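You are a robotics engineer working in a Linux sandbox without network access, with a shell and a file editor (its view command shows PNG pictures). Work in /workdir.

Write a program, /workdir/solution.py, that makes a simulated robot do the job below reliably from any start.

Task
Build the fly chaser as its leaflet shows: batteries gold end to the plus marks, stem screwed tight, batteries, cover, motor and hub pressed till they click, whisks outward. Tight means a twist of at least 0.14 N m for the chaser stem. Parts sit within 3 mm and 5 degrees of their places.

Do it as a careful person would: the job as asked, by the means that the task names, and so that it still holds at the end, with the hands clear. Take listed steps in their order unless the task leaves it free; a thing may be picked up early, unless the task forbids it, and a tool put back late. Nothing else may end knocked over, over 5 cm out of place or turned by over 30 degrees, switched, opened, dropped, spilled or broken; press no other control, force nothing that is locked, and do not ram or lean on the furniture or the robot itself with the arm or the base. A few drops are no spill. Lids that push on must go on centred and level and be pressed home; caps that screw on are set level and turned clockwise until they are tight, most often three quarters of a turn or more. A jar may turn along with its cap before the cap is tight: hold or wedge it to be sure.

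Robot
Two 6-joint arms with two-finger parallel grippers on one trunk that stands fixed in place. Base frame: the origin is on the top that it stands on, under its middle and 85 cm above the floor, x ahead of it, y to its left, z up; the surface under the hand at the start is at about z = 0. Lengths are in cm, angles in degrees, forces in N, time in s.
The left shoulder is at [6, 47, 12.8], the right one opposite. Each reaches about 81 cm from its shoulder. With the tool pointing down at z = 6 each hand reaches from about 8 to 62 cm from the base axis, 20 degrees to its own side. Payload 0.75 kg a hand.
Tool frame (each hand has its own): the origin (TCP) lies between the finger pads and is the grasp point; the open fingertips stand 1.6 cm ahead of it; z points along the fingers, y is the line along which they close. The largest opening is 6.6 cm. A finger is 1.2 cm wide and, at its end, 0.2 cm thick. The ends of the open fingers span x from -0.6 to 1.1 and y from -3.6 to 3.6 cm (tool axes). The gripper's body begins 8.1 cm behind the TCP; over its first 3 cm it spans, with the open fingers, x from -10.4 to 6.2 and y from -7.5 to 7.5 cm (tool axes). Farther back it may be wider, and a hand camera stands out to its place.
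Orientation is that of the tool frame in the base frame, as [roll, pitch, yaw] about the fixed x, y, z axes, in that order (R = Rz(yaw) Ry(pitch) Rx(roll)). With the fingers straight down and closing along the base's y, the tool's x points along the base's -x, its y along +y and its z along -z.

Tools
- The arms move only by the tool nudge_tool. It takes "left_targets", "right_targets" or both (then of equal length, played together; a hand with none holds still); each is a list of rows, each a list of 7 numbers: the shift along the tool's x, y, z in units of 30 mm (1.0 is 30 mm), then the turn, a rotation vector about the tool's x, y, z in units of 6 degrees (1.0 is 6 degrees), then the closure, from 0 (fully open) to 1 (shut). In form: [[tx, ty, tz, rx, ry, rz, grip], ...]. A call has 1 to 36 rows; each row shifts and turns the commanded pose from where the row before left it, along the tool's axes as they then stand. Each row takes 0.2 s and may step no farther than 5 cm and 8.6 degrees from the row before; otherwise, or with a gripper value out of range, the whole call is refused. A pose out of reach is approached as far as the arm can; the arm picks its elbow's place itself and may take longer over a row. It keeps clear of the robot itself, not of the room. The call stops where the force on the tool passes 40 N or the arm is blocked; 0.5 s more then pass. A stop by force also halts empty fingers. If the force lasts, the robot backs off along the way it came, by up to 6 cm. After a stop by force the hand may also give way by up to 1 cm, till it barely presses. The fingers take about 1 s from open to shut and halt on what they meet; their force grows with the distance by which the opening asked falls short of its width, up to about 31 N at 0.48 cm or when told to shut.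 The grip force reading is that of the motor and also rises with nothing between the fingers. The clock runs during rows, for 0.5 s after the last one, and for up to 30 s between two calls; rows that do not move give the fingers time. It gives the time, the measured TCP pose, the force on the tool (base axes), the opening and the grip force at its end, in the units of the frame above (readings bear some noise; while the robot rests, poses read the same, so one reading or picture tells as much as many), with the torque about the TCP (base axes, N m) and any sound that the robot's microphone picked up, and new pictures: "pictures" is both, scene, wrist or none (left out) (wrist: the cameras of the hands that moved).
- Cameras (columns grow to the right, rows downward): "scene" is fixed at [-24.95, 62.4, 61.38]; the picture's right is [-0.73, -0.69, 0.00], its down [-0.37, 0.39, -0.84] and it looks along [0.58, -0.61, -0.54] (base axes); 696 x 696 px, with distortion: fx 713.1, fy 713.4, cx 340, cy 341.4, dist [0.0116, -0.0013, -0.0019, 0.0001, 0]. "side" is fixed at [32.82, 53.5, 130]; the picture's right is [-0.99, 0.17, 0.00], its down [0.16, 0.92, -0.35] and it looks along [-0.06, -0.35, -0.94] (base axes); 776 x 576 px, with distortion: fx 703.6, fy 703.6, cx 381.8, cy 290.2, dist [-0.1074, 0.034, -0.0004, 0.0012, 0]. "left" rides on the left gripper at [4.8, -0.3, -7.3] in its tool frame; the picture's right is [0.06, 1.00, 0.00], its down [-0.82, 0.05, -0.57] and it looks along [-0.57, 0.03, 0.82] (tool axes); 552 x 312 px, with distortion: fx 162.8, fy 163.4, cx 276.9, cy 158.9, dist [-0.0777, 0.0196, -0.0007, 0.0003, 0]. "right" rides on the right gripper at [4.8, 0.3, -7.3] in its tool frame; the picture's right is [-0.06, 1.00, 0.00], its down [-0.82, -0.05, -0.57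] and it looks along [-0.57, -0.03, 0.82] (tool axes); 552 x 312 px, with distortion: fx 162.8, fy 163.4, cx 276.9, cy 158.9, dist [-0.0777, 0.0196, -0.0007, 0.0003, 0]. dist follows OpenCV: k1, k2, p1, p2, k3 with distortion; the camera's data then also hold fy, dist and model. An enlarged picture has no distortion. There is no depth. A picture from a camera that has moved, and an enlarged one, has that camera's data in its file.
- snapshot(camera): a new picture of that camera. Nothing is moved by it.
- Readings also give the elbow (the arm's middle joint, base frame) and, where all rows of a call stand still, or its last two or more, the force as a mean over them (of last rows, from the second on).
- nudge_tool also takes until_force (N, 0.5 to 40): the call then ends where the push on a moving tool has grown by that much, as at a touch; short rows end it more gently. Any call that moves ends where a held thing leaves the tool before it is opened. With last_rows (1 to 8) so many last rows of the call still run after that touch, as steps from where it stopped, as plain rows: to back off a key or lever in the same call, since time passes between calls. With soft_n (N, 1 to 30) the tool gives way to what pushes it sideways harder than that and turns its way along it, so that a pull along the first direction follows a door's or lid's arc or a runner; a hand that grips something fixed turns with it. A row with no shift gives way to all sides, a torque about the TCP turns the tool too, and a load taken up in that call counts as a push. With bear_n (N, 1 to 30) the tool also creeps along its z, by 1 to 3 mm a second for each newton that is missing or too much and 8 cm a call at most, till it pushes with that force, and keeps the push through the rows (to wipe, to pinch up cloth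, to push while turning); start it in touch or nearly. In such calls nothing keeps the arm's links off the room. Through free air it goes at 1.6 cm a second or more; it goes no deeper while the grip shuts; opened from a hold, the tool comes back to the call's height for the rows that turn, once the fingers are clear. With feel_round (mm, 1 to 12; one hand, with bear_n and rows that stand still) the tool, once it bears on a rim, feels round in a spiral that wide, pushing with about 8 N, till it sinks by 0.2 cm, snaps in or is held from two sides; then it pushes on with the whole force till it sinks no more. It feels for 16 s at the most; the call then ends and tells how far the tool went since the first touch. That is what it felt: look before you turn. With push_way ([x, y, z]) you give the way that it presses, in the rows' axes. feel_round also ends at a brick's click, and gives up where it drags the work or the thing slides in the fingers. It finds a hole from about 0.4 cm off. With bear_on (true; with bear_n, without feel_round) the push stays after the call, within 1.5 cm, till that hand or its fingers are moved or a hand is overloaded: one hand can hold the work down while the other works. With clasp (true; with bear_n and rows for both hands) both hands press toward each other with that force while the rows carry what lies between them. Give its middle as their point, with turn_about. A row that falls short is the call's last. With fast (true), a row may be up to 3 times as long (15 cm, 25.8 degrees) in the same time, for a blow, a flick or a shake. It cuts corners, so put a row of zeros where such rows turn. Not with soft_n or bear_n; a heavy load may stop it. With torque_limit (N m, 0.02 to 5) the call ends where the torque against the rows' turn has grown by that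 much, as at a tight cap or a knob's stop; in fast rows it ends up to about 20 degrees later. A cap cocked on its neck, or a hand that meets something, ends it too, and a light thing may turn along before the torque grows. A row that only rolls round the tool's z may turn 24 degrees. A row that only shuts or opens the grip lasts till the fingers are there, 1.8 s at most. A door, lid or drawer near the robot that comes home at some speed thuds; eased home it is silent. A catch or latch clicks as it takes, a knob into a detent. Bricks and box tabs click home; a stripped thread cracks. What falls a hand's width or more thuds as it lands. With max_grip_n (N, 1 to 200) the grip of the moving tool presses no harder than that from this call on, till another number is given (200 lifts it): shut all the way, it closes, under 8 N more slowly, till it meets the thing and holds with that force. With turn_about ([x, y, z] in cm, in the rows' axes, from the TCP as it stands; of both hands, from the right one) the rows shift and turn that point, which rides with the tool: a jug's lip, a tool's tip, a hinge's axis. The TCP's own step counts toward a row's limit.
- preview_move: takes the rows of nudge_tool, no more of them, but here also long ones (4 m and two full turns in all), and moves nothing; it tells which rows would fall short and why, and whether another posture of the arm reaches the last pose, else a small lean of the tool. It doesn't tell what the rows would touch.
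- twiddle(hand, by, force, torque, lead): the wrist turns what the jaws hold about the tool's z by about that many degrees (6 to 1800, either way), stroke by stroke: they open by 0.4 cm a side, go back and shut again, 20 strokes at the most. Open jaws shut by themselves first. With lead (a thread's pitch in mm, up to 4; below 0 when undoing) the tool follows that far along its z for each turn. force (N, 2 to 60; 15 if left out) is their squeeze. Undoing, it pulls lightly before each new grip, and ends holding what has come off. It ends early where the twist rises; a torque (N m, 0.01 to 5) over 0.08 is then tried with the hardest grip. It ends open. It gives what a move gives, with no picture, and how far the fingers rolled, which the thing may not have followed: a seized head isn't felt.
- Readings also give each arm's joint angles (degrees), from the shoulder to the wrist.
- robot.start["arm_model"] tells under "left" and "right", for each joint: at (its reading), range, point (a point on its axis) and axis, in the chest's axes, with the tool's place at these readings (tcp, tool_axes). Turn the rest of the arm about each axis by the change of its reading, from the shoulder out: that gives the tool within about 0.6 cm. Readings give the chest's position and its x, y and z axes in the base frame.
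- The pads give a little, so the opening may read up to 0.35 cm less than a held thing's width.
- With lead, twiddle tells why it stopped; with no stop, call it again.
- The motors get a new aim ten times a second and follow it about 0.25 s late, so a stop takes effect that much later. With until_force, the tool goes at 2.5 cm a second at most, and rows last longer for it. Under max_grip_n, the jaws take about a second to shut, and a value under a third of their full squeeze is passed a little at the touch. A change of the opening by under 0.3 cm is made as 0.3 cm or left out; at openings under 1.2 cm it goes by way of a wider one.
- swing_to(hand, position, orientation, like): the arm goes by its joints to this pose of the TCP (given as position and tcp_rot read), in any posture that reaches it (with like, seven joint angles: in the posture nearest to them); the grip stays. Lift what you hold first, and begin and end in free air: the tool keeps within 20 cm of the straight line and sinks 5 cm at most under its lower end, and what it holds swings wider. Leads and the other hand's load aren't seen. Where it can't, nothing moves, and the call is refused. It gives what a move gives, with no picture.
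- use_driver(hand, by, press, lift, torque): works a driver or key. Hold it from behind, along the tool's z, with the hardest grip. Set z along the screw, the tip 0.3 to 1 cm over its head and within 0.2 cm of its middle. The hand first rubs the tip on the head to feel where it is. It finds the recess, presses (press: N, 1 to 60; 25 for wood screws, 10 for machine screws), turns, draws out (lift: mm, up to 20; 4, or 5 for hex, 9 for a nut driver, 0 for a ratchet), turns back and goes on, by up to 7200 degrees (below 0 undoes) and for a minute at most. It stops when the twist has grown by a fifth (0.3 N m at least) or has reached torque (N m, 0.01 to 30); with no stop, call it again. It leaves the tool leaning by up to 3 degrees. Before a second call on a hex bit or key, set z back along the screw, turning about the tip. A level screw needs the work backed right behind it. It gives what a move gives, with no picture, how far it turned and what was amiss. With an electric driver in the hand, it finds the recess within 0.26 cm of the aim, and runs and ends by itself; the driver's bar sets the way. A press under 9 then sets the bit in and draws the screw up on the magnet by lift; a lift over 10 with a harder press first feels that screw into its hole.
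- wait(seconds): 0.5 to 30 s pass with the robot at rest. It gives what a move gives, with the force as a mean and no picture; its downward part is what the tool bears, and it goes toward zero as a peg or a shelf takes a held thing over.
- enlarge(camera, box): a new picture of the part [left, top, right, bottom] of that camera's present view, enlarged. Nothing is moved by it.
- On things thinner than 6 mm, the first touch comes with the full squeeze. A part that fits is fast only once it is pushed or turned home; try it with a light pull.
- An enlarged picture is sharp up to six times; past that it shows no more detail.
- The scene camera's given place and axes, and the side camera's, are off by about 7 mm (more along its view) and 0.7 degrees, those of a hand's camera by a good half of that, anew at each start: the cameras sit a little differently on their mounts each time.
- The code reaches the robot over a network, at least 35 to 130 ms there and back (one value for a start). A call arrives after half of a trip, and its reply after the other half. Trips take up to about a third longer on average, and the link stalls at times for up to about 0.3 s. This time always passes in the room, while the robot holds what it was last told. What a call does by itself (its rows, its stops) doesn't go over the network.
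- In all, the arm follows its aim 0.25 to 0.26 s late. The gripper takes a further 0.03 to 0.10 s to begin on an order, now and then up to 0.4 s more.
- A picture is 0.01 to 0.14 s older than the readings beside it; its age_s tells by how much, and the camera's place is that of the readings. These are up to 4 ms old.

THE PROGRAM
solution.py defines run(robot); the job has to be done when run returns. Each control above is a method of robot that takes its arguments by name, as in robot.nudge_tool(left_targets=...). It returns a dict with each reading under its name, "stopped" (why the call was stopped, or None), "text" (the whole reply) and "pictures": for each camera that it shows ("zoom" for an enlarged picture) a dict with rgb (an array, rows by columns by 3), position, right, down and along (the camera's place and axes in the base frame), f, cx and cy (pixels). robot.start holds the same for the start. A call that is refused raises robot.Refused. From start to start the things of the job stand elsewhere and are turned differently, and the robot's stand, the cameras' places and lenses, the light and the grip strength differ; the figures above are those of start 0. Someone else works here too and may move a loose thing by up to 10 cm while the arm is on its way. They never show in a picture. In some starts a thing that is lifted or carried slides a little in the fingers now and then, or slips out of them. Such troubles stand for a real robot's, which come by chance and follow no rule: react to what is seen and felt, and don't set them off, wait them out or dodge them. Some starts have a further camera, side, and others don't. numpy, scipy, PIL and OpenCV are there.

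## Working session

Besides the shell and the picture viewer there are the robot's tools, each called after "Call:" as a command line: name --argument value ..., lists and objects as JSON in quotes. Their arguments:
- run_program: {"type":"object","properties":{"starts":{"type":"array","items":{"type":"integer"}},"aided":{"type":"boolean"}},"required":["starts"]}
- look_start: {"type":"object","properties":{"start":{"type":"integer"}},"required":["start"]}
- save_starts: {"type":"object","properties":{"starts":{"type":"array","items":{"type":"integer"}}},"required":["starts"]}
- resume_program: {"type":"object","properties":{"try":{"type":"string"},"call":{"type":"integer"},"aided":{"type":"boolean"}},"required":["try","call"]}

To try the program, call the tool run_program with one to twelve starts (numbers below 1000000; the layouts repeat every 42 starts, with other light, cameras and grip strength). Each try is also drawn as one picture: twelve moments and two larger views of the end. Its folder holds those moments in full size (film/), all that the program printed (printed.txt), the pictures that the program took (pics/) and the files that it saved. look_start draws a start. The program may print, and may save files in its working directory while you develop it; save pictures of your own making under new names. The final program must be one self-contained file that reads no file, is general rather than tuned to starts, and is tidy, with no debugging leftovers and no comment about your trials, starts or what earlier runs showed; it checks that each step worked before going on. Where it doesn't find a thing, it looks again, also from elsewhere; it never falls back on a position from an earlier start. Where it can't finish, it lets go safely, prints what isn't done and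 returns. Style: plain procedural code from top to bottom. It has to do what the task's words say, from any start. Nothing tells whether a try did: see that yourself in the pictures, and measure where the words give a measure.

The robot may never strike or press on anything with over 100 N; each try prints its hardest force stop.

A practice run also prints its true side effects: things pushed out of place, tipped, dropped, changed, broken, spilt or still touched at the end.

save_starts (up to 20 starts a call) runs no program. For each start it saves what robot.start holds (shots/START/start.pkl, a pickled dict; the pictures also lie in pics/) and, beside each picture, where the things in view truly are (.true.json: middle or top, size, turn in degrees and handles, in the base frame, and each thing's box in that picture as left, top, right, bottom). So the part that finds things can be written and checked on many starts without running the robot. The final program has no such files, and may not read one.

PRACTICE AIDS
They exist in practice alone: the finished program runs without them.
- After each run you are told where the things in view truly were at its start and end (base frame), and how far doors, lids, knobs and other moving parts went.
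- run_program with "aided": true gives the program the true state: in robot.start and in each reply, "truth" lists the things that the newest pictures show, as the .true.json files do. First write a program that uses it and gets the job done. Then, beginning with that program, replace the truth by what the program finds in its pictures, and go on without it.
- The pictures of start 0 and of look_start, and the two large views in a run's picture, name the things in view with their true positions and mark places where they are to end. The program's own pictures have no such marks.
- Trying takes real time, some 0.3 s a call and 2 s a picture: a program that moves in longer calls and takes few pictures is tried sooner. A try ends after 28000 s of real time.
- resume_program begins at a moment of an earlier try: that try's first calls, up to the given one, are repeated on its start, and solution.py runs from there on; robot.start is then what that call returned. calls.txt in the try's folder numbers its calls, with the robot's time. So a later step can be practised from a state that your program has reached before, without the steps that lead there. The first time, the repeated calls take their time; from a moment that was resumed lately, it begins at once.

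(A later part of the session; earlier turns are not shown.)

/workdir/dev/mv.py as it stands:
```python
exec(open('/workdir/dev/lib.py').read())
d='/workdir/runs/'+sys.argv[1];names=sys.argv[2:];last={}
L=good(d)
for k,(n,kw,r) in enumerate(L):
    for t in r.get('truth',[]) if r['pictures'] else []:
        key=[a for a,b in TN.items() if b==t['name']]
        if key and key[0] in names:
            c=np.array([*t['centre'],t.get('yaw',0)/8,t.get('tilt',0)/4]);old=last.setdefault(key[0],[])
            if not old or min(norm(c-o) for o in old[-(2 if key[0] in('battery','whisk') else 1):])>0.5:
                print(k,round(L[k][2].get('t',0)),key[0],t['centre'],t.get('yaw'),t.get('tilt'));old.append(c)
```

```bash
cd /workdir && awk '/HOME stem/{f=1} f' runs/076_start8463/log.txt | head -75 | cut -c1-230; python3 dev/mv.py 076_start8463 motor
```

```text
513 HOME stem [([19.7, 20.8, 10.1], 98.0, 0)]
522 lying 0.52
522 motor    m0.52 d[ 0.43 -0.16  0.12] yaw 91 tilt 90/90
522   by board 0.93 [ 0.31 -0.   -0.09  0.07 -0.   -0.07]
522 misfit [-31.65 -10.   -12.68] 90.46
522 plan right direct 8.64 [-0.06  0.6   2.79] [ 0.4   0.14 -0.91] 3.4 1.8 
528 hover 0.92 111 [ 0.05 -0.09  0.   -0.4   0.66 -2.04]
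540 creep 182:13,1/0 163:10,-8/0 148:0,4/0 122:2,8/2 108:-4,11/0 100:-20,-7/0 85:-13,-14/0 49:5,-7/0 29:10,1/1 11:-4,7/0 -13:3,12/0 [-0.08 -0.04  0.11]
541 shut 3.25 33.1
544 held 0.85 [-0.   -0.03 -0.05  0.34 -0.17 -0.75]
544 carry right direct 4.44
548 held 0.76 [ 0.16  0.04 -0.07 -0.45  1.53  1.06]
551 cmp 0.78 0.53 held [ 0.01 -0.01  0.01  0.02 -0.43 -0.03] on [-0.07 -0.27 -0.02 -0.32 -0.04 -0.  ]
556 cmp 0.8 0.56 held [ 0.04 -0.04 -0.04  0.23  1.16 -0.56] on [ 0.24  0.13 -0.03  0.3  -0.66  0.  ]
560 cmp 0.78 0.56 held [-0.01  0.01  0.01 -0.   -0.13 -0.  ] on [ 0.03 -0.    0.   -0.01 -0.12 -0.  ]
568 creep 94:-9,17/0 110:-9,1/0 105:4,3/-1 97:2,2/0 78:2,-2/0 43:0,-7/0 21:2,-6/0 -21:19,-3/-1 [0.04 0.05 0.18]
573 creep 62:5,5/0 67:7,-6/0 49:9,-13/0 11:-4,1/1 9:-4,1/1 [-0.05  0.02 -0.  ]
576 cmp 0.77 0.57 held [ 0.01  0.01 -0.02 -0.03  0.32  0.08] on [-0.03 -0.02 -0.02 -0.14  0.14 -0.  ]
576 misfit [-0.05  0.01  0.91] 0.91
581 creep 46:-2,5/0 45:-1,5/0 45:-3,4/0 37:-3,6/0 37:-3,6/0 [-0.02  0.07 -0.36]
595 lying 0.67
595 motor    m0.67 d[ 0.36 -0.18  0.03] yaw -11 tilt 2/1
595   by stem 0.53 [-0.2   0.14  0.1   0.14  1.14 -0.  ]
595 misfit [0.01 0.06 0.92] 2.29
595 top left 0.01 2.2 [-0.09  0.02 -1.  ]
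600 hover 0.72 109 [ 0.07 -0.04  0.13 -0.57  1.47  0.02]
610 creep 163:-4,-7/0 145:-8,1/0 124:-12,3/0 108:8,17/0 63:-1,5/-2 63:-5,7/-1 50:-4,5/0 37:1,1/0 21:-4,-3/0 [-0.03 -0.05  0.07]
612 creep 40:0,0/0 27:-6,-4/2 [-0.06  0.03 -0.04]
612 push [ 0.13  0.17 -1.76  0.14  0.06 -0.15] [ 2.  -4.2  7.4]
615 push [ 0.15  0.25 -1.59  0.35  0.06 -0.18] [ 0.6 -3.2  9.9]
618 push [ 0.05  0.24 -1.6   0.52  0.45 -0.07] [ 0.8 -2.6 15. ]
619 push [ 0.08  0.23 -1.59  0.55  0.38 -0.11] [-0.1  0.5 14.8]
622 push [ 0.15  0.27 -1.59  0.47  0.52  0.06] [-3.5  1.9 17.4]
625 push [ 0.06  0.27 -1.62  0.45  0.91  0.28] [-1.5 -0.1 23.6]
626 push [ 0.05  0.28 -1.62  0.41  1.03  0.27] [-3.   2.2 27. ]
629 push [ 0.09  0.3  -1.61  0.32  1.06  0.42] [-2.9  1.9 32.8]
630 push [ 0.08  0.3  -1.61  0.37  1.1   0.4 ] [-1.8  1.6 36.9]
631 nudge_tool {'stopped': 'stopped in row 1 (left hand): the force on the tool passed its limit at 40 N (the readings'}
639 lying 0.61
639 motor    m0.61 d[ 0.44 -0.13  0.  ] yaw 113 tilt 16/16
639   by stem 0.49 [ 0.15 -0.06  0.08 -0.08 -0.61 -0.  ]
639 misfit [-0.01  0.05  0.62] 16.16
639 TROUBLE the motor is not where it should be
648 chaser 0.67 [-0.09  0.14 -0.1   0.5   0.04 -0.08]
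655 lying 0.69
655 motor    m0.69 d[ 0.33 -0.16 -0.05] yaw 108 tilt 16/16
655   by stem 0.59 [-0.03 -0.14  0.01 -0.29 -0.14  0.  ]
655 misfit [ 0.06 -0.04  0.62] 16.1
655 plan left direct 0.87 [0.16 0.12 2.98] [-0.27  0.05 -0.96] 3.4 1.8 
660 hover 0.72 108 [ 0.18 -0.    0.22  0.02  0.87  0.03]
669 creep 168:-4,-7/0 161:-8,2/0 140:-5,6/0 118:-4,-3/0 99:-9,-1/0 77:-12,-3/0 46:-3,-6/0 28:2,-3/0 [-0.05 -0.04 -0.04]
670 shut 3.19 33.0
672 TROUBLE the motor slipped out of the fingers
673 nudge_tool {'stopped': 'stopped in row 1 (left hand): the held thing left the tool; the commanded pose is now the '}
682 chaser 0.56 [ 0.03  0.06 -0.04 -0.03  0.26  0.07]
723 board 0.8 [-0.31 -0.14  0.22  0.04 -0.12  0.19]
723 found whisk[46. 40.  1.]0.68 whisk[32. 34.  3.]0.73 hub[30. -7.  1.]0.65
761 board 0.79 [-0.27 -0.13  0.19 -0.07  0.06  0.09]
761 found whisk[46. 40.  1.]0.68 whisk[32. 34.  3.]0.73 hub[30. -7.  1.]0.65
761 TROUBLE the motor is not in sight
772 chaser 0.47 [ 0.03  0.08  0.02 -0.03 -0.19  0.01]
816 board 0.78 [-0.3  -0.17  0.3   0.12 -0.09  0.23]
816 found whisk[46. 40.  1.]0.68 whisk[32. 34.  3.]0.73 hub[30. -7.  1.]0.65
816 TROUBLE the motor is not in sight
827 chaser 0.52 [-0.01 -0.02 -0.01 -0.71 -0.03 -0.02]
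867 board 0.78 [-0.32 -0.16  0.23  0.1   0.01  0.33]
867 found whisk[46. 40.  1.]0.68 whisk[32. 34.  3.]0.73 hub[30. -7.  1.]0.65
867 TROUBLE the motor is not in sight
878 chaser 0.58 [-0.04 -0.01 -0.06  0.73  0.39 -0.09]
922 board 0.8 [-0.31 -0.13  0.23 -0.09 -0.01  0.18]
922 found whisk[46. 40.  1.]0.68 whisk[32. 34.  3.]0.73 hub[30. -7.  1.]0.65
922 TROUBLE the motor is not in sight
933 chaser 0.48 [ 0.01 -0.01  0.01 -0.03 -0.23 -0.24]
974 board 0.73 [-0.35 -0.24  0.3   0.09 -0.01  0.2 ]
974 found whisk[46. 40.  1.]0.68 whisk[32. 34.  3.]0.73 hub[30. -7.  1.]0.65
0 0 motor [41.9, -2.7, 2.4] 121.0 90
544 0 motor [41.8, -2.9, 6.9] 119.0 89
548 0 motor [19.5, 21.3, 23.8] -117.0 4
551 0 motor [19.8, 20.8, 22.1] -117.0 1
559 0 motor [19.7, 20.7, 20.9] -117.0 1
575 0 motor [19.6, 20.8, 19.2] -117.0 1
636 0 motor [20.4, 20.7, 18.8] -118.0 16
```

```bash
cd /workdir && awk '/HOME cover/{f=1} f; /HOME hub/{exit}' runs/076_start716886/log.txt | grep -v "cmp\|held\|creep\|lying" | cut -c1-170
```

```text
528 HOME cover [([18.2, 6.8, 4.6], -45.0, 5)]
537 stem     m0.59 d[-0.03  0.08 -0.29] yaw -90 tilt 0/0
537   by board 0.87 [ 0.13 -0.05 -0.48  0.04  0.01 -0.03]
537   by hub 0.74 [ 0.01  0.05 -0.2   0.09  1.87 -0.26]
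537 misfit [17.16  1.95 -4.04] 4.09
537 plan right direct 1.58 [ 0.1  -0.17 10.38] [-0.    0.01 -1.  ] 2.18 1.8 
542 hover 0.53 131 [-0.09 -0.04  0.13 -0.21  0.02  0.  ]
553 shut 2.07 33.3
557 carry right direct 1.41
591 misfit [-0.04 -0.    0.95] 0.8
605 stem     m0.58 d[-0.11  0.36  0.1 ] yaw -92 tilt 6/5
605 misfit [-0.2   0.43  0.63] 0.76
605 TROUBLE the stem is not where it should be
615 chaser 0.61 [ 0.02  0.22 -0.27  0.86  0.3  -0.74]
622 stem     m0.55 d[-0.08  0.36  0.05] yaw -93 tilt 6/5
622 misfit [-0.04  0.37  0.9 ] 0.88
622 top left 0.17 2.18 [ 0.09  0.01 -1.  ]
627 hover 0.55 133 [-0.22 -0.27 -0.09 -0.67  1.03 -0.06]
645 twist 0.06 0.11 [22.68  1.96 14.52] [0.5, -3.2, 1.9] -105.5
652 twist 0.0 0.12 [22.81  2.07 14.48] [3.0, -5.9, 1.4] -105.5
659 twist 0.02 0.11 [22.78  2.06 14.44] [0.2, 0.2, -0.8] -105.5
666 twist 0.03 0.11 [22.82  2.07 14.49] [-1.2, 0.8, -0.9] -105.5
673 twist 0.07 0.12 [22.8   2.09 14.47] [-0.5, -0.7, -0.3] -105.5
680 twist 0.01 0.13 [22.86  2.07 14.47] [-0.5, 0.5, 0.8] -105.5
686 nudge_tool {'stopped': 'stopped in row 30 (left hand): the torque grew by the amount asked; the commanded pose is '}
687 twist 0.29 0.12 [22.84  2.09 14.5 ] [-0.4, 0.9, -0.1] -65.7
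698 chaser 0.65 [-0.02  0.06 -0.02 -0.34  0.64  1.58]
706 stem     m0.51 d[-0.43  0.23  0.16] yaw -19 tilt 5/5
706   by board 0.92 [-0.06  0.13  0.14 -0.04 -0.02 -0.07]
706 misfit [-0.24 -0.06  0.57] 1.19
706 top left 0.25 2.18 [ 0.07  0.01 -1.  ]
712 hover 0.52 129 [ 0.26 -0.06 -0.13 -0.15  0.66 -0.02]
735 twist 0.17 0.14 [22.99  2.07 13.67] [-2.3, 3.5, -0.5] -105.5
741 nudge_tool {'stopped': 'stopped in row 4 (left hand): the torque grew by the amount asked; the commanded pose is n'}
742 twist 0.3 0.13 [23.12  2.14 13.5 ] [-0.4, 0.1, -0.1] 88.3
753 chaser 0.53 [-0.07  0.04 -0.01  0.25  0.5   0.05]
760 stem     m0.56 d[-0.13  0.19 -0.12] yaw -9 tilt 5/5
760 misfit [-0.07  0.16  0.33] 1.27
760 top left 0.1 2.18 [ 0.07  0.01 -1.  ]
766 hover 0.57 132 [-0.11 -0.05  0.11 -0.13 -0.06 -0.01]
790 twist 0.2 0.11 [22.83  2.14 13.62] [-1.8, 4.6, -0.1] -105.5
796 nudge_tool {'stopped': 'stopped in row 3 (left hand): the torque grew by the amount asked; the commanded pose is n'}
797 twist 0.29 0.11 [22.79  2.07 13.56] [-0.5, 0.2, -0.6] 99.2
807 chaser 0.66 [-0.04  0.17 -0.04  0.01  0.05  0.34]
814 stem     m0.45 d[-0.17  0.34 -0.23] yaw -28 tilt 5/5
814 misfit [-0.07  0.09  0.25] 1.35
814 HOME stem [([23.3, 1.9, 10.2], -17.0, 5)]
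824 motor    m0.85 d[-0.22  0.06 -0.27] yaw -90 tilt 90/90
824   by board 0.95 [-0.13  0.    0.48 -0.01 -0.    0.02]
824 misfit [ 22.93   7.4  -14.92] 90.47
824 plan right direct 15.78 [-0.27  0.84  1.4 ] [ 0.3   0.09 -0.95] 3.4 0.8 
829 hover 0.84 98 [-0.02 -0.    0.02 -0.18 -0.05  0.18]
839 shut 3.21 32.8
842 carry right direct 5.93
871 misfit [ 0.03 -0.05  0.97] 0.84
890 motor    m0.68 d[-0.12  0.21 -0.04] yaw 81 tilt 5/5
890   by stem 0.49 [ 0.22  0.16  0.32 -0.83 -0.64 -0.06]
890 misfit [ 0.11 -0.01  0.73] 1.48
890 top left 1.21 2.2 [ 0.12 -0.07 -0.99]
895 hover 0.62 112 [-0.05  0.05  0.04 -0.06 -0.55 -0.03]
909 push [-0.01  0.18 -1.75  0.56  0.18  0.05] [  3.9 -11.5   8.2]
912 push [ 0.14 -0.21 -1.59 -0.33 -0.11  0.01] [-2.3  2.3  0.4]
915 push [ 0.07 -0.2  -1.38 -0.32  0.01  0.02] [-2.1  3.7  3.7]
916 push [ 0.01 -0.14 -1.37 -0.16  0.08  0.  ] [-0.9  1.1  8.3]
917 push [-0.22 -0.24 -1.27 -0.3   0.13 -0.26] [-0.4  0.4 11. ]
920 push [-0.49 -0.33 -1.1  -0.28  0.24 -0.53] [ 2.7 -7.2 17.5]
921 push [-0.46 -0.37 -1.08 -0.35  0.2  -0.61] [-1.7  5.2 13. ]
922 push [-0.45 -0.37 -1.07 -0.37  0.1  -0.64] [-1.6  4.2 17.5]
923 push [-0.53 -0.37 -1.06 -0.38  0.09 -0.74] [-0.8  1.5 22.1]
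926 push [-0.64 -0.44 -1.   -0.53  0.24 -0.82] [-2.9  4.4 21.7]
927 push [-0.66 -0.46 -1.   -0.54  0.24 -0.95] [-3.7  5.8 24.4]
928 push [-0.66 -0.46 -1.   -0.6   0.22 -0.96] [-1.2  0.6 30.7]
929 push [-0.66 -0.46 -0.99 -0.63  0.21 -0.96] [ 0.3 -5.4 38.5]
930 nudge_tool {'stopped': 'stopped in row 2 (left hand): the force on the tool passed its limit at 40 N (the readings'}
938 motor    m0.66 d[-0.22  0.17 -0.28] yaw 39 tilt 8/8
938   by stem 0.59 [ 0.07 -0.03 -0.44 -0.18  0.2  -0.01]
938 misfit [ 0.01 -0.08  0.44] 3.96
938 top left 0.36 2.2 [ 0.15 -0.04 -0.99]
943 hover 0.72 107 [-0.07  0.04  0.33  0.22 -0.86  0.07]
958 push [ 0.33 -0.17 -1.56  0.45  0.14  0.12] [  3.4 -10.3   5.6]
961 push [ 0.22 -0.24 -1.55  0.45  0.46  0.12] [-1.8  3.5 -0.2]
962 push [ 0.07 -0.15 -1.49  0.65  0.83  0.06] [ 1.3 -7.6 10. ]
963 push [ 0.09 -0.15 -1.44  0.66  0.82 -0.  ] [ 1.2 -6.6 11.1]
964 push [ 0.02 -0.21 -1.36  0.52  0.98 -0.11] [ 1.4 -7.2 16. ]
967 push [-0.07 -0.25 -1.29  0.35  0.93 -0.35] [-0.9 -1.  14.5]
969 push [-0.03 -0.26 -1.27  0.44  0.73 -0.38] [-1.8  3.4 14.6]
972 push [-0.06 -0.29 -1.26  0.45  0.54 -0.49] [-1.5 -0.1 19.1]
973 push [-0.01 -0.3  -1.25  0.43  0.42 -0.5 ] [-2.4  2.7 19. ]
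974 push [-0.05 -0.31 -1.23  0.4   0.4  -0.56] [-0.2 -5.2 27.7]
977 push [-0.29 -0.38 -1.2   0.41  0.45 -0.72] [ 2.8 -8.2 31.9]
980 push [-0.14 -0.38 -1.21  0.48 -0.07 -0.78] [ 0.8 -4.2 33.3]
981 nudge_tool {'stopped': 'stopped in row 3 (left hand): the force on the tool passed its limit at 41 N (the readings'}
990 motor    m0.53 d[-0.19  0.25 -0.38] yaw 61 tilt 9/10
990   by stem 0.68 [-0.2   0.17  0.98 -0.35  0.31 -0.03]
990 misfit [ 0.03 -0.09 -0.74] 5.19
990 top left 0.11 2.2 [ 0.14 -0.04 -0.99]
996 hover 0.71 101 [-0.05 -0.05  0.39 -0.73 -1.36 -0.1 ]
1010 push [ 0.47  0.01 -0.26  0.43  0.14  0.14] [ 2.7 -7.7  4.9]
1013 push [-0.19 -0.1  -0.12  0.24  1.33 -0.11] [-0.6 -1.5 17.4]
1024 motor    m0.55 d[-0.1   0.21 -0.28] yaw 48 tilt 8/8
1024   by stem 0.56 [ 0.22 -0.03 -0.92 -0.76  0.61 -0.06]
1024 misfit [ 0.06 -0.42  0.18] 3.89
1024 top left 0.06 2.2 [ 0.13 -0.07 -0.99]
1029 hover 0.63 106 [-0.08  0.07  0.3   0.09 -0.9   0.04]
1044 push [ 0.6   0.23 -1.29  0.34  0.11  0.07] [ 2.2 -9.   7.3]
1045 nudge_tool {'heard': 'snap'}
1054 motor    m0.55 d[-0.21  0.21 -0.35] yaw 44 tilt 10/10
1054 misfit [ 0.05 -0.43  0.02] 5.84
1054 top left 0.06 2.2 [ 0.13 -0.07 -0.99]
1059 hover 0.67 103 [-0.04  0.04  0.46 -0.5  -0.7  -0.03]
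1073 push [ 0.74  0.17 -1.07  0.74  0.14  0.13] [  4.2 -12.2   7.2]
1076 push [ 0.36  0.   -1.04  0.46  0.9  -0.04] [-3.3  6.6  0. ]
1077 push [ 0.19  0.12 -1.07  0.76  1.33 -0.02] [ 0.9 -2.9  8.4]
1078 push [ 0.16  0.09 -1.06  0.68  1.4  -0.03] [-1.   2.8  7.7]
1079 push [ 0.13  0.06 -1.    0.56  1.34 -0.08] [-1.3  0.3 12.9]
1082 push [ 0.02  0.08 -0.99  0.64  1.38 -0.19] [-1.3  2.3 15.8]
1094 motor    m0.64 d[-0.13  0.13 -0.36] yaw 48 tilt 8/8
1094   by stem 0.52 [-0.06 -0.04 -0.2   1.19 -0.8   0.1 ]
1094 misfit [ 0.04 -0.06  0.2 ] 3.89
1094 HOME motor [([22.4, 2.3, 18.4], 109.0, 8)]
1094 hub seats [3.95 2.83 3.54 9.46 9.54 7.43 7.75 7.77 7.45 6.77 5.75 4.95]
1104 hub      m0.74 d[-0.12 -0.01 -0.35] yaw -0 tilt 1/0
1104 misfit [ 13.07  -2.72 -20.98] 8.45
1104 plan right direct 8.35 [0.64 0.   1.81] [-0.37 -0.17 -0.91] 1.79 1.8 
1109 hover 0.89 98 [-0.02 -0.02  0.23 -0.07 -0.36  0.11]
1121 shut 1.67 32.8
1124 carry right direct 5.69
1155 misfit [-0.01  0.    0.28] 1.45
1167 hub      m0.68 d[-0.14  0.27 -0.11] yaw 0 tilt 7/8
1167   by motor 0.71 [ 0.04  0.21 -0.14  0.14 -0.48  0.04]
1167 misfit [-0.06 -0.03  0.24] 0.67
1167 top left 2.12 2.6 [-0.13 -0.21 -0.97]
1172 hover 0.85 79 [ 0.06  0.03  0.14 -0.53 -0.21  0.11]
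1188 push [ 0.42 -0.18 -1.43  0.56  0.44 -0.1 ] [ 2.1 -6.2  5.5]
1189 push [ 0.4  -0.31 -1.42  0.31  0.62  0.22] [0.5 0.5 5.5]
1190 push [ 0.39 -0.32 -1.41  0.42  0.67  0.17] [ 0.2 -2.   8.7]
1191 push [ 0.38 -0.32 -1.39  0.4   0.66  0.16] [-1.7  1.  12.4]
1192 push [ 0.38 -0.32 -1.39  0.44  0.68  0.14] [ 3.  -6.3 19.4]
1193 push [ 0.38 -0.33 -1.35  0.32  0.72  0.18] [-3.3  4.4 14.5]
1194 push [ 0.36 -0.34 -1.3   0.29  0.81  0.17] [ 3.2 -9.4 26.5]
1195 nudge_tool {'heard': 'snap'}
1204 hub      m0.72 d[-0.26  0.11 -0.31] yaw -0 tilt 5/6
1204   by motor 0.7 [-0.   -0.01 -0.2   1.3   0.79  0.09]
1204 misfit [-0.06 -0.07  0.12] 1.83
1204 HOME hub [([22.3, 2.4, 20.8], -45.0, 6)]
```

```bash
cd /workdir && cat > dev/mstat.py <<'E'
import glob,re,sys
name=sys.argv[1];prev={'motor':'stem','hub':'motor'}[name]
for d in sorted(glob.glob('/workdir/runs/0[67]*')):
    if int(d.split('/')[-1][:3])<int(sys.argv[2]):continue
    try:s=open(d+'/log.txt').read()
    except:continue
    if 'HOME '+prev not in s:continue
    s=s.split('HOME '+prev)[1].split('HOME '+name)[0].split('\n');out=[];by=False
    for l in s:
        w=l.split()
        if len(w)<2:continue
        if w[1]=='carry':out.append(w[2][0]+w[3][0])
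        if w[1]==name:tilt=w[-1];by=True
        if w[1]=='misfit' and by:
            by=False;v=re.findall(r'-?\d+\.?\d*',l)
            if abs(float(v[1]))<3:out.append(f'h{float(v[3]):.2f}/{float(v[4]):.0f}({tilt.split("/")[-1]})')
        if w[1]=='top':out.append('P'+w[2][0])
        if 'snap' in l:out.append('SNAP')
        if 'passed its limit' in l:out.append('STOP')
        if 'TROUBLE' in l:out.append('!')
    print(d.split('/')[-1][:3],d.split('start')[-1],int(d.split('start')[-1])%42,' '.join(out[:24]))
E
python3 dev/mstat.py motor 67; cat dev/x_motor.py | head -60
```

```text
067 4282 40 rd h0.72/2(3) Pl SNAP h0.02/1(3)
067 4305 21 rd h0.60/2(1) Pl SNAP h0.04/2(1)
067 4370 2 ! ld h0.22/2(2) Pl SNAP h-0.45/4(2) Pl h-0.34/1(3)
067 4415 5 h-12.63/90(90) rd h0.73/3(3) Pl SNAP h-0.01/2(2)
067 4461 9 rd h0.72/0(1) Pl SNAP h-0.04/1(1)
067 4504 10 rd h0.68/1(1) Pl SNAP h0.15/2(1)
067 4548 12 rd h0.77/2(1) Pr SNAP h-0.01/1(1)
068 4662 0 rd ! rd h0.80/3(3) Pr SNAP h0.12/5(7) Pr h-0.24/5(6) Pr h-0.28/3(4)
068 4707 3 rd h0.52/2(3) Pl SNAP h-0.06/2(1)
068 4752 6 rd h0.57/2(3) Pl SNAP h-0.49/2(2)
068 4799 11 rd h0.26/1(1) Pl SNAP h0.06/2(1)
068 4843 13 rd ! rd h0.74/1(2) Pl SNAP h-0.04/1(0)
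068 4887 15 rd ! rd h0.82/2(2) Pl SNAP h-0.08/0(0)
071 5049 9 rd h1.32/1(1) ! h1.30/2(1) ld h0.50/2(1) Pl SNAP h-0.38/1(1)
071 5103 21 rd h0.83/1(1) Pl STOP h0.28/6(6) Pl STOP h0.28/7(7) Pl SNAP h0.08/6(6) Pl h0.02/1(1)
071 5158 34 rd h0.21/1(3) ! h0.11/2(3) rd ! rd h0.72/1(5) Pr SNAP h-0.21/1(5)
071 5210 2 ld h0.44/4(3) Pl SNAP h-0.26/1(2)
071 5252 2 ld h0.49/4(3) Pl SNAP h0.01/1(2)
071 5311 19 ld h0.22/2(3) Pl STOP h-0.18/3(1) Pl SNAP h-0.39/3(5)
071 5357 23 rd h0.53/1(2) Pl SNAP h-0.01/1(2)
071 5404 28 rd h0.50/2(1) Pl SNAP h0.02/5(4) Pl h-0.01/2(1)
072 5463 3 h-12.95/89(90) rd h0.76/3(4) Pl SNAP h-0.06/1(2)
072 5507 5 h-12.90/90(90) rd h0.80/2(2) Pl SNAP h0.23/2(1)
072 5554 10 rd h0.60/2(2) Pr SNAP h0.21/3(0)
072 5597 11 rd h0.78/0(2) Pl SNAP h0.02/0(1)
072 5640 12 rd h0.69/2(2) Pr SNAP h0.01/3(3) Pr h0.03/1(0)
072 5683 13 ! rd h0.38/2(2) Pl SNAP h0.10/1(0)
072 5729 17 rd h0.98/1(1) Pl SNAP h0.16/1(1)
072 5778 24 rd h0.66/2(2) Pl SNAP h0.01/4(4) Pl h-0.04/3(1)
073 5799 3 rd h0.89/2(2) Pl SNAP h0.12/2(2)
073 5859 21 rd h0.84/0(1) Pl SNAP h-0.04/5(4) Pl h-0.02/1(0)
073 5903 23 rd h1.11/4(3) Pl SNAP h0.51/1(2) Pl h0.00/3(2)
073 5950 28 rd h0.84/2(2) Pl SNAP h-0.24/1(1)
073 5995 31 rd h0.66/1(1) Pl SNAP h-0.07/1(1)
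073 6040 34 rd h0.46/3(2) ! h0.27/1(2) Pr SNAP h-0.10/2(2)
076 716886 30 rd h0.73/1(5) Pl STOP h0.44/4(8) Pl STOP h-0.74/5(10) Pl h0.18/4(8) Pl SNAP h0.02/6(10) Pl h0.20/4(8)
076 815134 40 rd h0.71/2(0) Pl SNAP h-0.34/3(6)
076 8403 3 rd h0.74/0(1) Pl SNAP h0.01/1(2)
076 8421 21 rd h0.97/1(1) Pl SNAP h0.10/4(5) Pl h0.03/1(0)
076 8463 21 rd h0.92/2(1) Pl STOP h0.62/16(16) ! h0.62/16(16) ! ! ! ! ! ! ! ! ! ! ! ! ! !
076 857619 21 rd h0.38/1(0) Pl SNAP h-0.11/2(2)
exec(open('/workdir/dev/lib.py').read())
import fcntl
def pop():
    with open('/workdir/dev/queue.txt','r+') as f:
        fcntl.flock(f,fcntl.LOCK_EX);L=f.read().strip().split('\n');f.seek(0);f.truncate();f.write('\n'.join(L[1:]))
    return eval('dict('+L[0]+')')
def probe(label):
    state['robot'].wait(seconds=.5);r=state['robot'].snapshot(camera='scene');m=tr(r['truth'],TN['motor'])[0];s=tr(r['truth'],TN['stem'])[0]
    note(label,'motor',m['centre'],m['tilt'],'stem',s['centre'],s['tilt'],'d',np.subtract(m['centre'],s['centre']))
def steer(hand,tip,across,m):
    J=jacobian(hand,posture(hand),tip)
    send(hand,[command_of(hand)+NIMBLE*np.linalg.lstsq(across@J[:3]*NIMBLE,m)[0]],may_stop=True)
def run(robot):
    V=pop();print(V)
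    resume(robot,glob.glob('/workdir/runs/'+V['ck'])[0]);note(V)
    part=named('motor')[0];target=named('stem')[0]
    inspect(part,target);place=target['T']@JOINTS['motor']['seats'][0];misfit(part,place);probe('before')
    hand=V.get('hand','right');way=-place[:3,2];top=4.48*Z
    radial=unit((place[:3,3]-SHOULDER[hand])*[1,1,0])
    x=rot(V.get('yaw',0)*Z)@-radial
    Ts=[pose(frames(k*x,way),apply(part['T'],top))@turn(-V.get('tilt',4.4)*Y)@shift(-np.array(V.get('tip',(.42,0,1.51)))) for k in (1,-1)]
    T=min(Ts,key=lambda T:abs(joints_for(hand,T)[5]));note('x',T[:3,0],joints_for(hand,T))
    plan=dict(hand=hand,reach=inv(part['T'])@T@shift(-0.1*Z),open=V.get('span',2.2))
    park(OTHER[hand]);T=reach_for(part,plan);part['T']=T@inv(plan['reach'])
    tip=V.get('tip',(0.42,0,1.51));T=tool(hand)
    creep(hand,shift(0.4*way)@tool(hand),tip,way,1,0.3,1);probe('touch')
    T=shift(apply(place,top)-apply(part['T'],top)+0.3*way)@T
    across=np.eye(3)-np.outer(way,way);clicks=state['clicks']
    for k in range(14):
        miss=miss_of(hand,T,tip);note('push',miss,F(hand));
        if k%2==0:probe('')
        if state['clicks']>clicks or miss[:3]@way<-.9:break
        if lean(hand,3*way,tip,3)['stopped']:break
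        for _ in range(2):
            d=unit(np.cross(T[:3,1],way));m=d*(d@miss_of(hand,T,tip)[:3])
            if norm(m)>.06 and state['clicks']==clicks:steer(hand,tip,across,V.get('gain',0)*m)
    if V.get('wiggle'):
        probe('snap')
        for d in (X,-X,-X,X,Y,-Y,-Y,Y):
            for _ in range(2):steer(hand,tip,across,.3*d)
            note(miss_of(hand,T,tip));probe('wiggle')
    probe('end');relax(hand);withdraw(hand,Z);probe('free')
    inspect(part,target);misfit(part,target['T']@JOINTS['motor']['seats'][0])
    for d in V.get('rock',[]):
        place=target['T']@JOINTS['motor']['seats'][0]
        T=pose(frames(x,way),apply(part['T'],top)+d[0]*x+d[1]*np.cross(way,x))@turn(-4.4*Y)@shift(-.42,0,-1.51)
        plan=dict(hand=hand,reach=inv(part['T'])@T@shift(-0.1*Z),open=0.1)
        reach_for(part,plan);creep(hand,shift(0.4*way)@tool(hand),tip,way,1,0.3,1)
        for _ in range(d[2]):lean(hand,3*way,tip,3)
        probe('rock');relax(hand);withdraw(hand,Z);probe('free')
        inspect(part,target);misfit(part,target['T']@JOINTS['motor']['seats'][0])
```

```bash
cd /workdir && python3 dev/mstat.py hub 71 | cut -c1-120; ls runs/076_start8463 runs/076_start716886 runs/071_start5103 runs/068_start4662 runs/076_start8421 runs/071_start5311| grep "motor\|:" | head -60 | tr '\n' ' '; grep -n "def push" -A22 src/j_seat.py; grep -n "creep(hand, \*over(joint\['rests'\])" -B3 -A8 src/j_seat.py
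```

```text
071 5049 9 rd h0.19/0(0) Pl SNAP h0.05/1(0)
071 5103 21 ld h0.24/1(1) Pl SNAP h0.21/1(1)
071 5158 34 h-18.95/9(14) rd h0.16/1(5) Pr SNAP h0.05/1(4)
071 5210 2 ld h0.30/1(1) Pl SNAP h0.16/2(1)
071 5252 2 ld h0.25/0(2) Pl SNAP h0.12/0(2)
071 5311 19 rd h0.14/1(5) Pl SNAP h0.10/0(2)
071 5357 23 rd h0.23/0(2) Pl SNAP h0.15/1(1)
071 5404 28 rd h0.25/0(1) Pl SNAP h0.07/0(0)
072 5463 3 ! ! h-18.97/1(0) rr ld h0.19/0(2) Pl SNAP h0.21/1(1)
072 5507 5 ld h0.38/1(1) Pl SNAP h0.23/1(1)
072 5554 10 rd h0.12/0(0) Pl SNAP h0.06/0(0)
072 5597 11 rd h0.18/1(1) Pl SNAP h0.06/1(1)
072 5640 12 h-19.05/1(0) rd h0.19/1(0) Pr SNAP h0.13/0(1)
072 5683 13 rd h0.20/1(0) Pl SNAP h0.11/0(0)
072 5729 17 ld h0.21/1(1) Pl SNAP h0.06/1(1)
072 5778 24 rd h0.15/1(1) Pl SNAP h0.12/2(2)
073 5799 3 rr ld h0.18/1(1) Pl SNAP h0.03/1(1)
073 5859 21 ld h0.21/0(0) Pl SNAP h0.05/0(0)
073 5903 23 rd h0.21/0(2) Pl SNAP h0.18/1(1)
073 5950 28 rd h0.21/1(1) Pl SNAP h0.15/2(0)
073 5995 31 rd h0.22/0(1) Pl SNAP h0.12/1(0)
073 6040 34 h-19.33/14(14) rd h0.19/0(2) Pr SNAP h0.09/1(1)
076 716886 30 rd h0.24/1(8) Pl SNAP h0.12/2(6)
076 815134 40 rh ld h0.22/0(6) Pl SNAP h0.03/0(2)
076 8403 3 rr ld h0.17/0(1) Pl SNAP h0.17/0(0)
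076 8421 21 ld h0.22/0(0) Pl SNAP h0.06/1(0)
076 857619 21 ld h0.17/1(2) Pl SNAP h0.12/0(2)
runs/068_start4662: ck_0717_motor.pkl ck_0798_motor.pkl ck_0842_motor.pkl ck_0894_motor.pkl ck_0935_motor.pkl ck_0979_motor.pkl ck_0986_motor_home.pkl runs/071_start5103: ck_0552_motor.pkl ck_0589_motor.pkl ck_0637_motor.pkl ck_0683_motor.pkl ck_0715_motor.pkl ck_0750_motor.pkl ck_0757_motor_home.pkl runs/071_start5311: ck_0619_motor.pkl ck_0658_motor.pkl ck_0706_motor.pkl ck_0744_motor.pkl ck_0751_motor_home.pkl runs/076_start716886: ck_0840_motor.pkl ck_0880_motor.pkl ck_0931_motor.pkl ck_0982_motor.pkl ck_1017_motor.pkl ck_1047_motor.pkl ck_1086_motor.pkl ck_1094_motor_home.pkl runs/076_start8421: ck_0539_motor.pkl ck_0588_motor.pkl ck_0630_motor.pkl ck_0667_motor.pkl ck_0674_motor_home.pkl runs/076_start8463: ck_0542_motor.pkl ck_0584_motor.pkl ck_0632_motor.pkl ck_0671_motor.pkl 79:def push(hand, T, point, way, most, step=3):
80-    """Presses along a way with a force that grows by steps till something clicks, or the tool gets as far as pose T.
81-
82-    The fingers keep a part level along the line that joins them; across that line it may tip, so there the wrist steers."""
83-    clicks, across = state['clicks'], unit(np.cross(T[:3, 1], way))
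84-    for k in range(3 * most // step):
85-        miss = miss_of(hand, T, point)[:3]
86-        if k % 3 == 0: note('push', miss_of(hand, T, point), force_on(hand))  # debug
87-        if state['clicks'] > clicks or miss @ way < 0 or state['reading']['stopped']:
88-            break
89-        if k % 3 == 0:
90-            lean(hand, step * way, point, max(10 // step, 1))
91-        elif abs(miss @ across) > 0.06:
92-            send(hand, [command_of(hand) + steering(hand, point, way, 0.8 * np.clip(miss @ across, -0.4, 0.4) * across)], may_stop=True)
93-    relax(hand)
94-
95-
96-def set_in(hand, target, seats):
97-    """Lowers the held part into one of its seats on the target, watching from two sides, and lets go of it.
98-
99-    Where the hand's own camera does not see the target, or the part catches on the rim, the other one looks from two sides;
100-    if it keeps catching, it is tried a little to each side."""
101-    part = state[hand]['held']
131-        measure_held(hand)
132-    else:
133-        raise Trouble(f"the {part['name']} does not go in")
134:    creep(hand, *over(joint['rests']), way, 1, 0.5, 2)
135-    if part['name'] in ('battery', 'cover') and angle(tool(hand)[:3, 2], way) < 30 and not state['clicks']:
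136-        push(hand, *over(-0.35), way, 24)
137-    relax(hand)
138-    part['trust'] = 2
139-    let_go(hand)
140-
141-
142-def reach_top(part, families):
```

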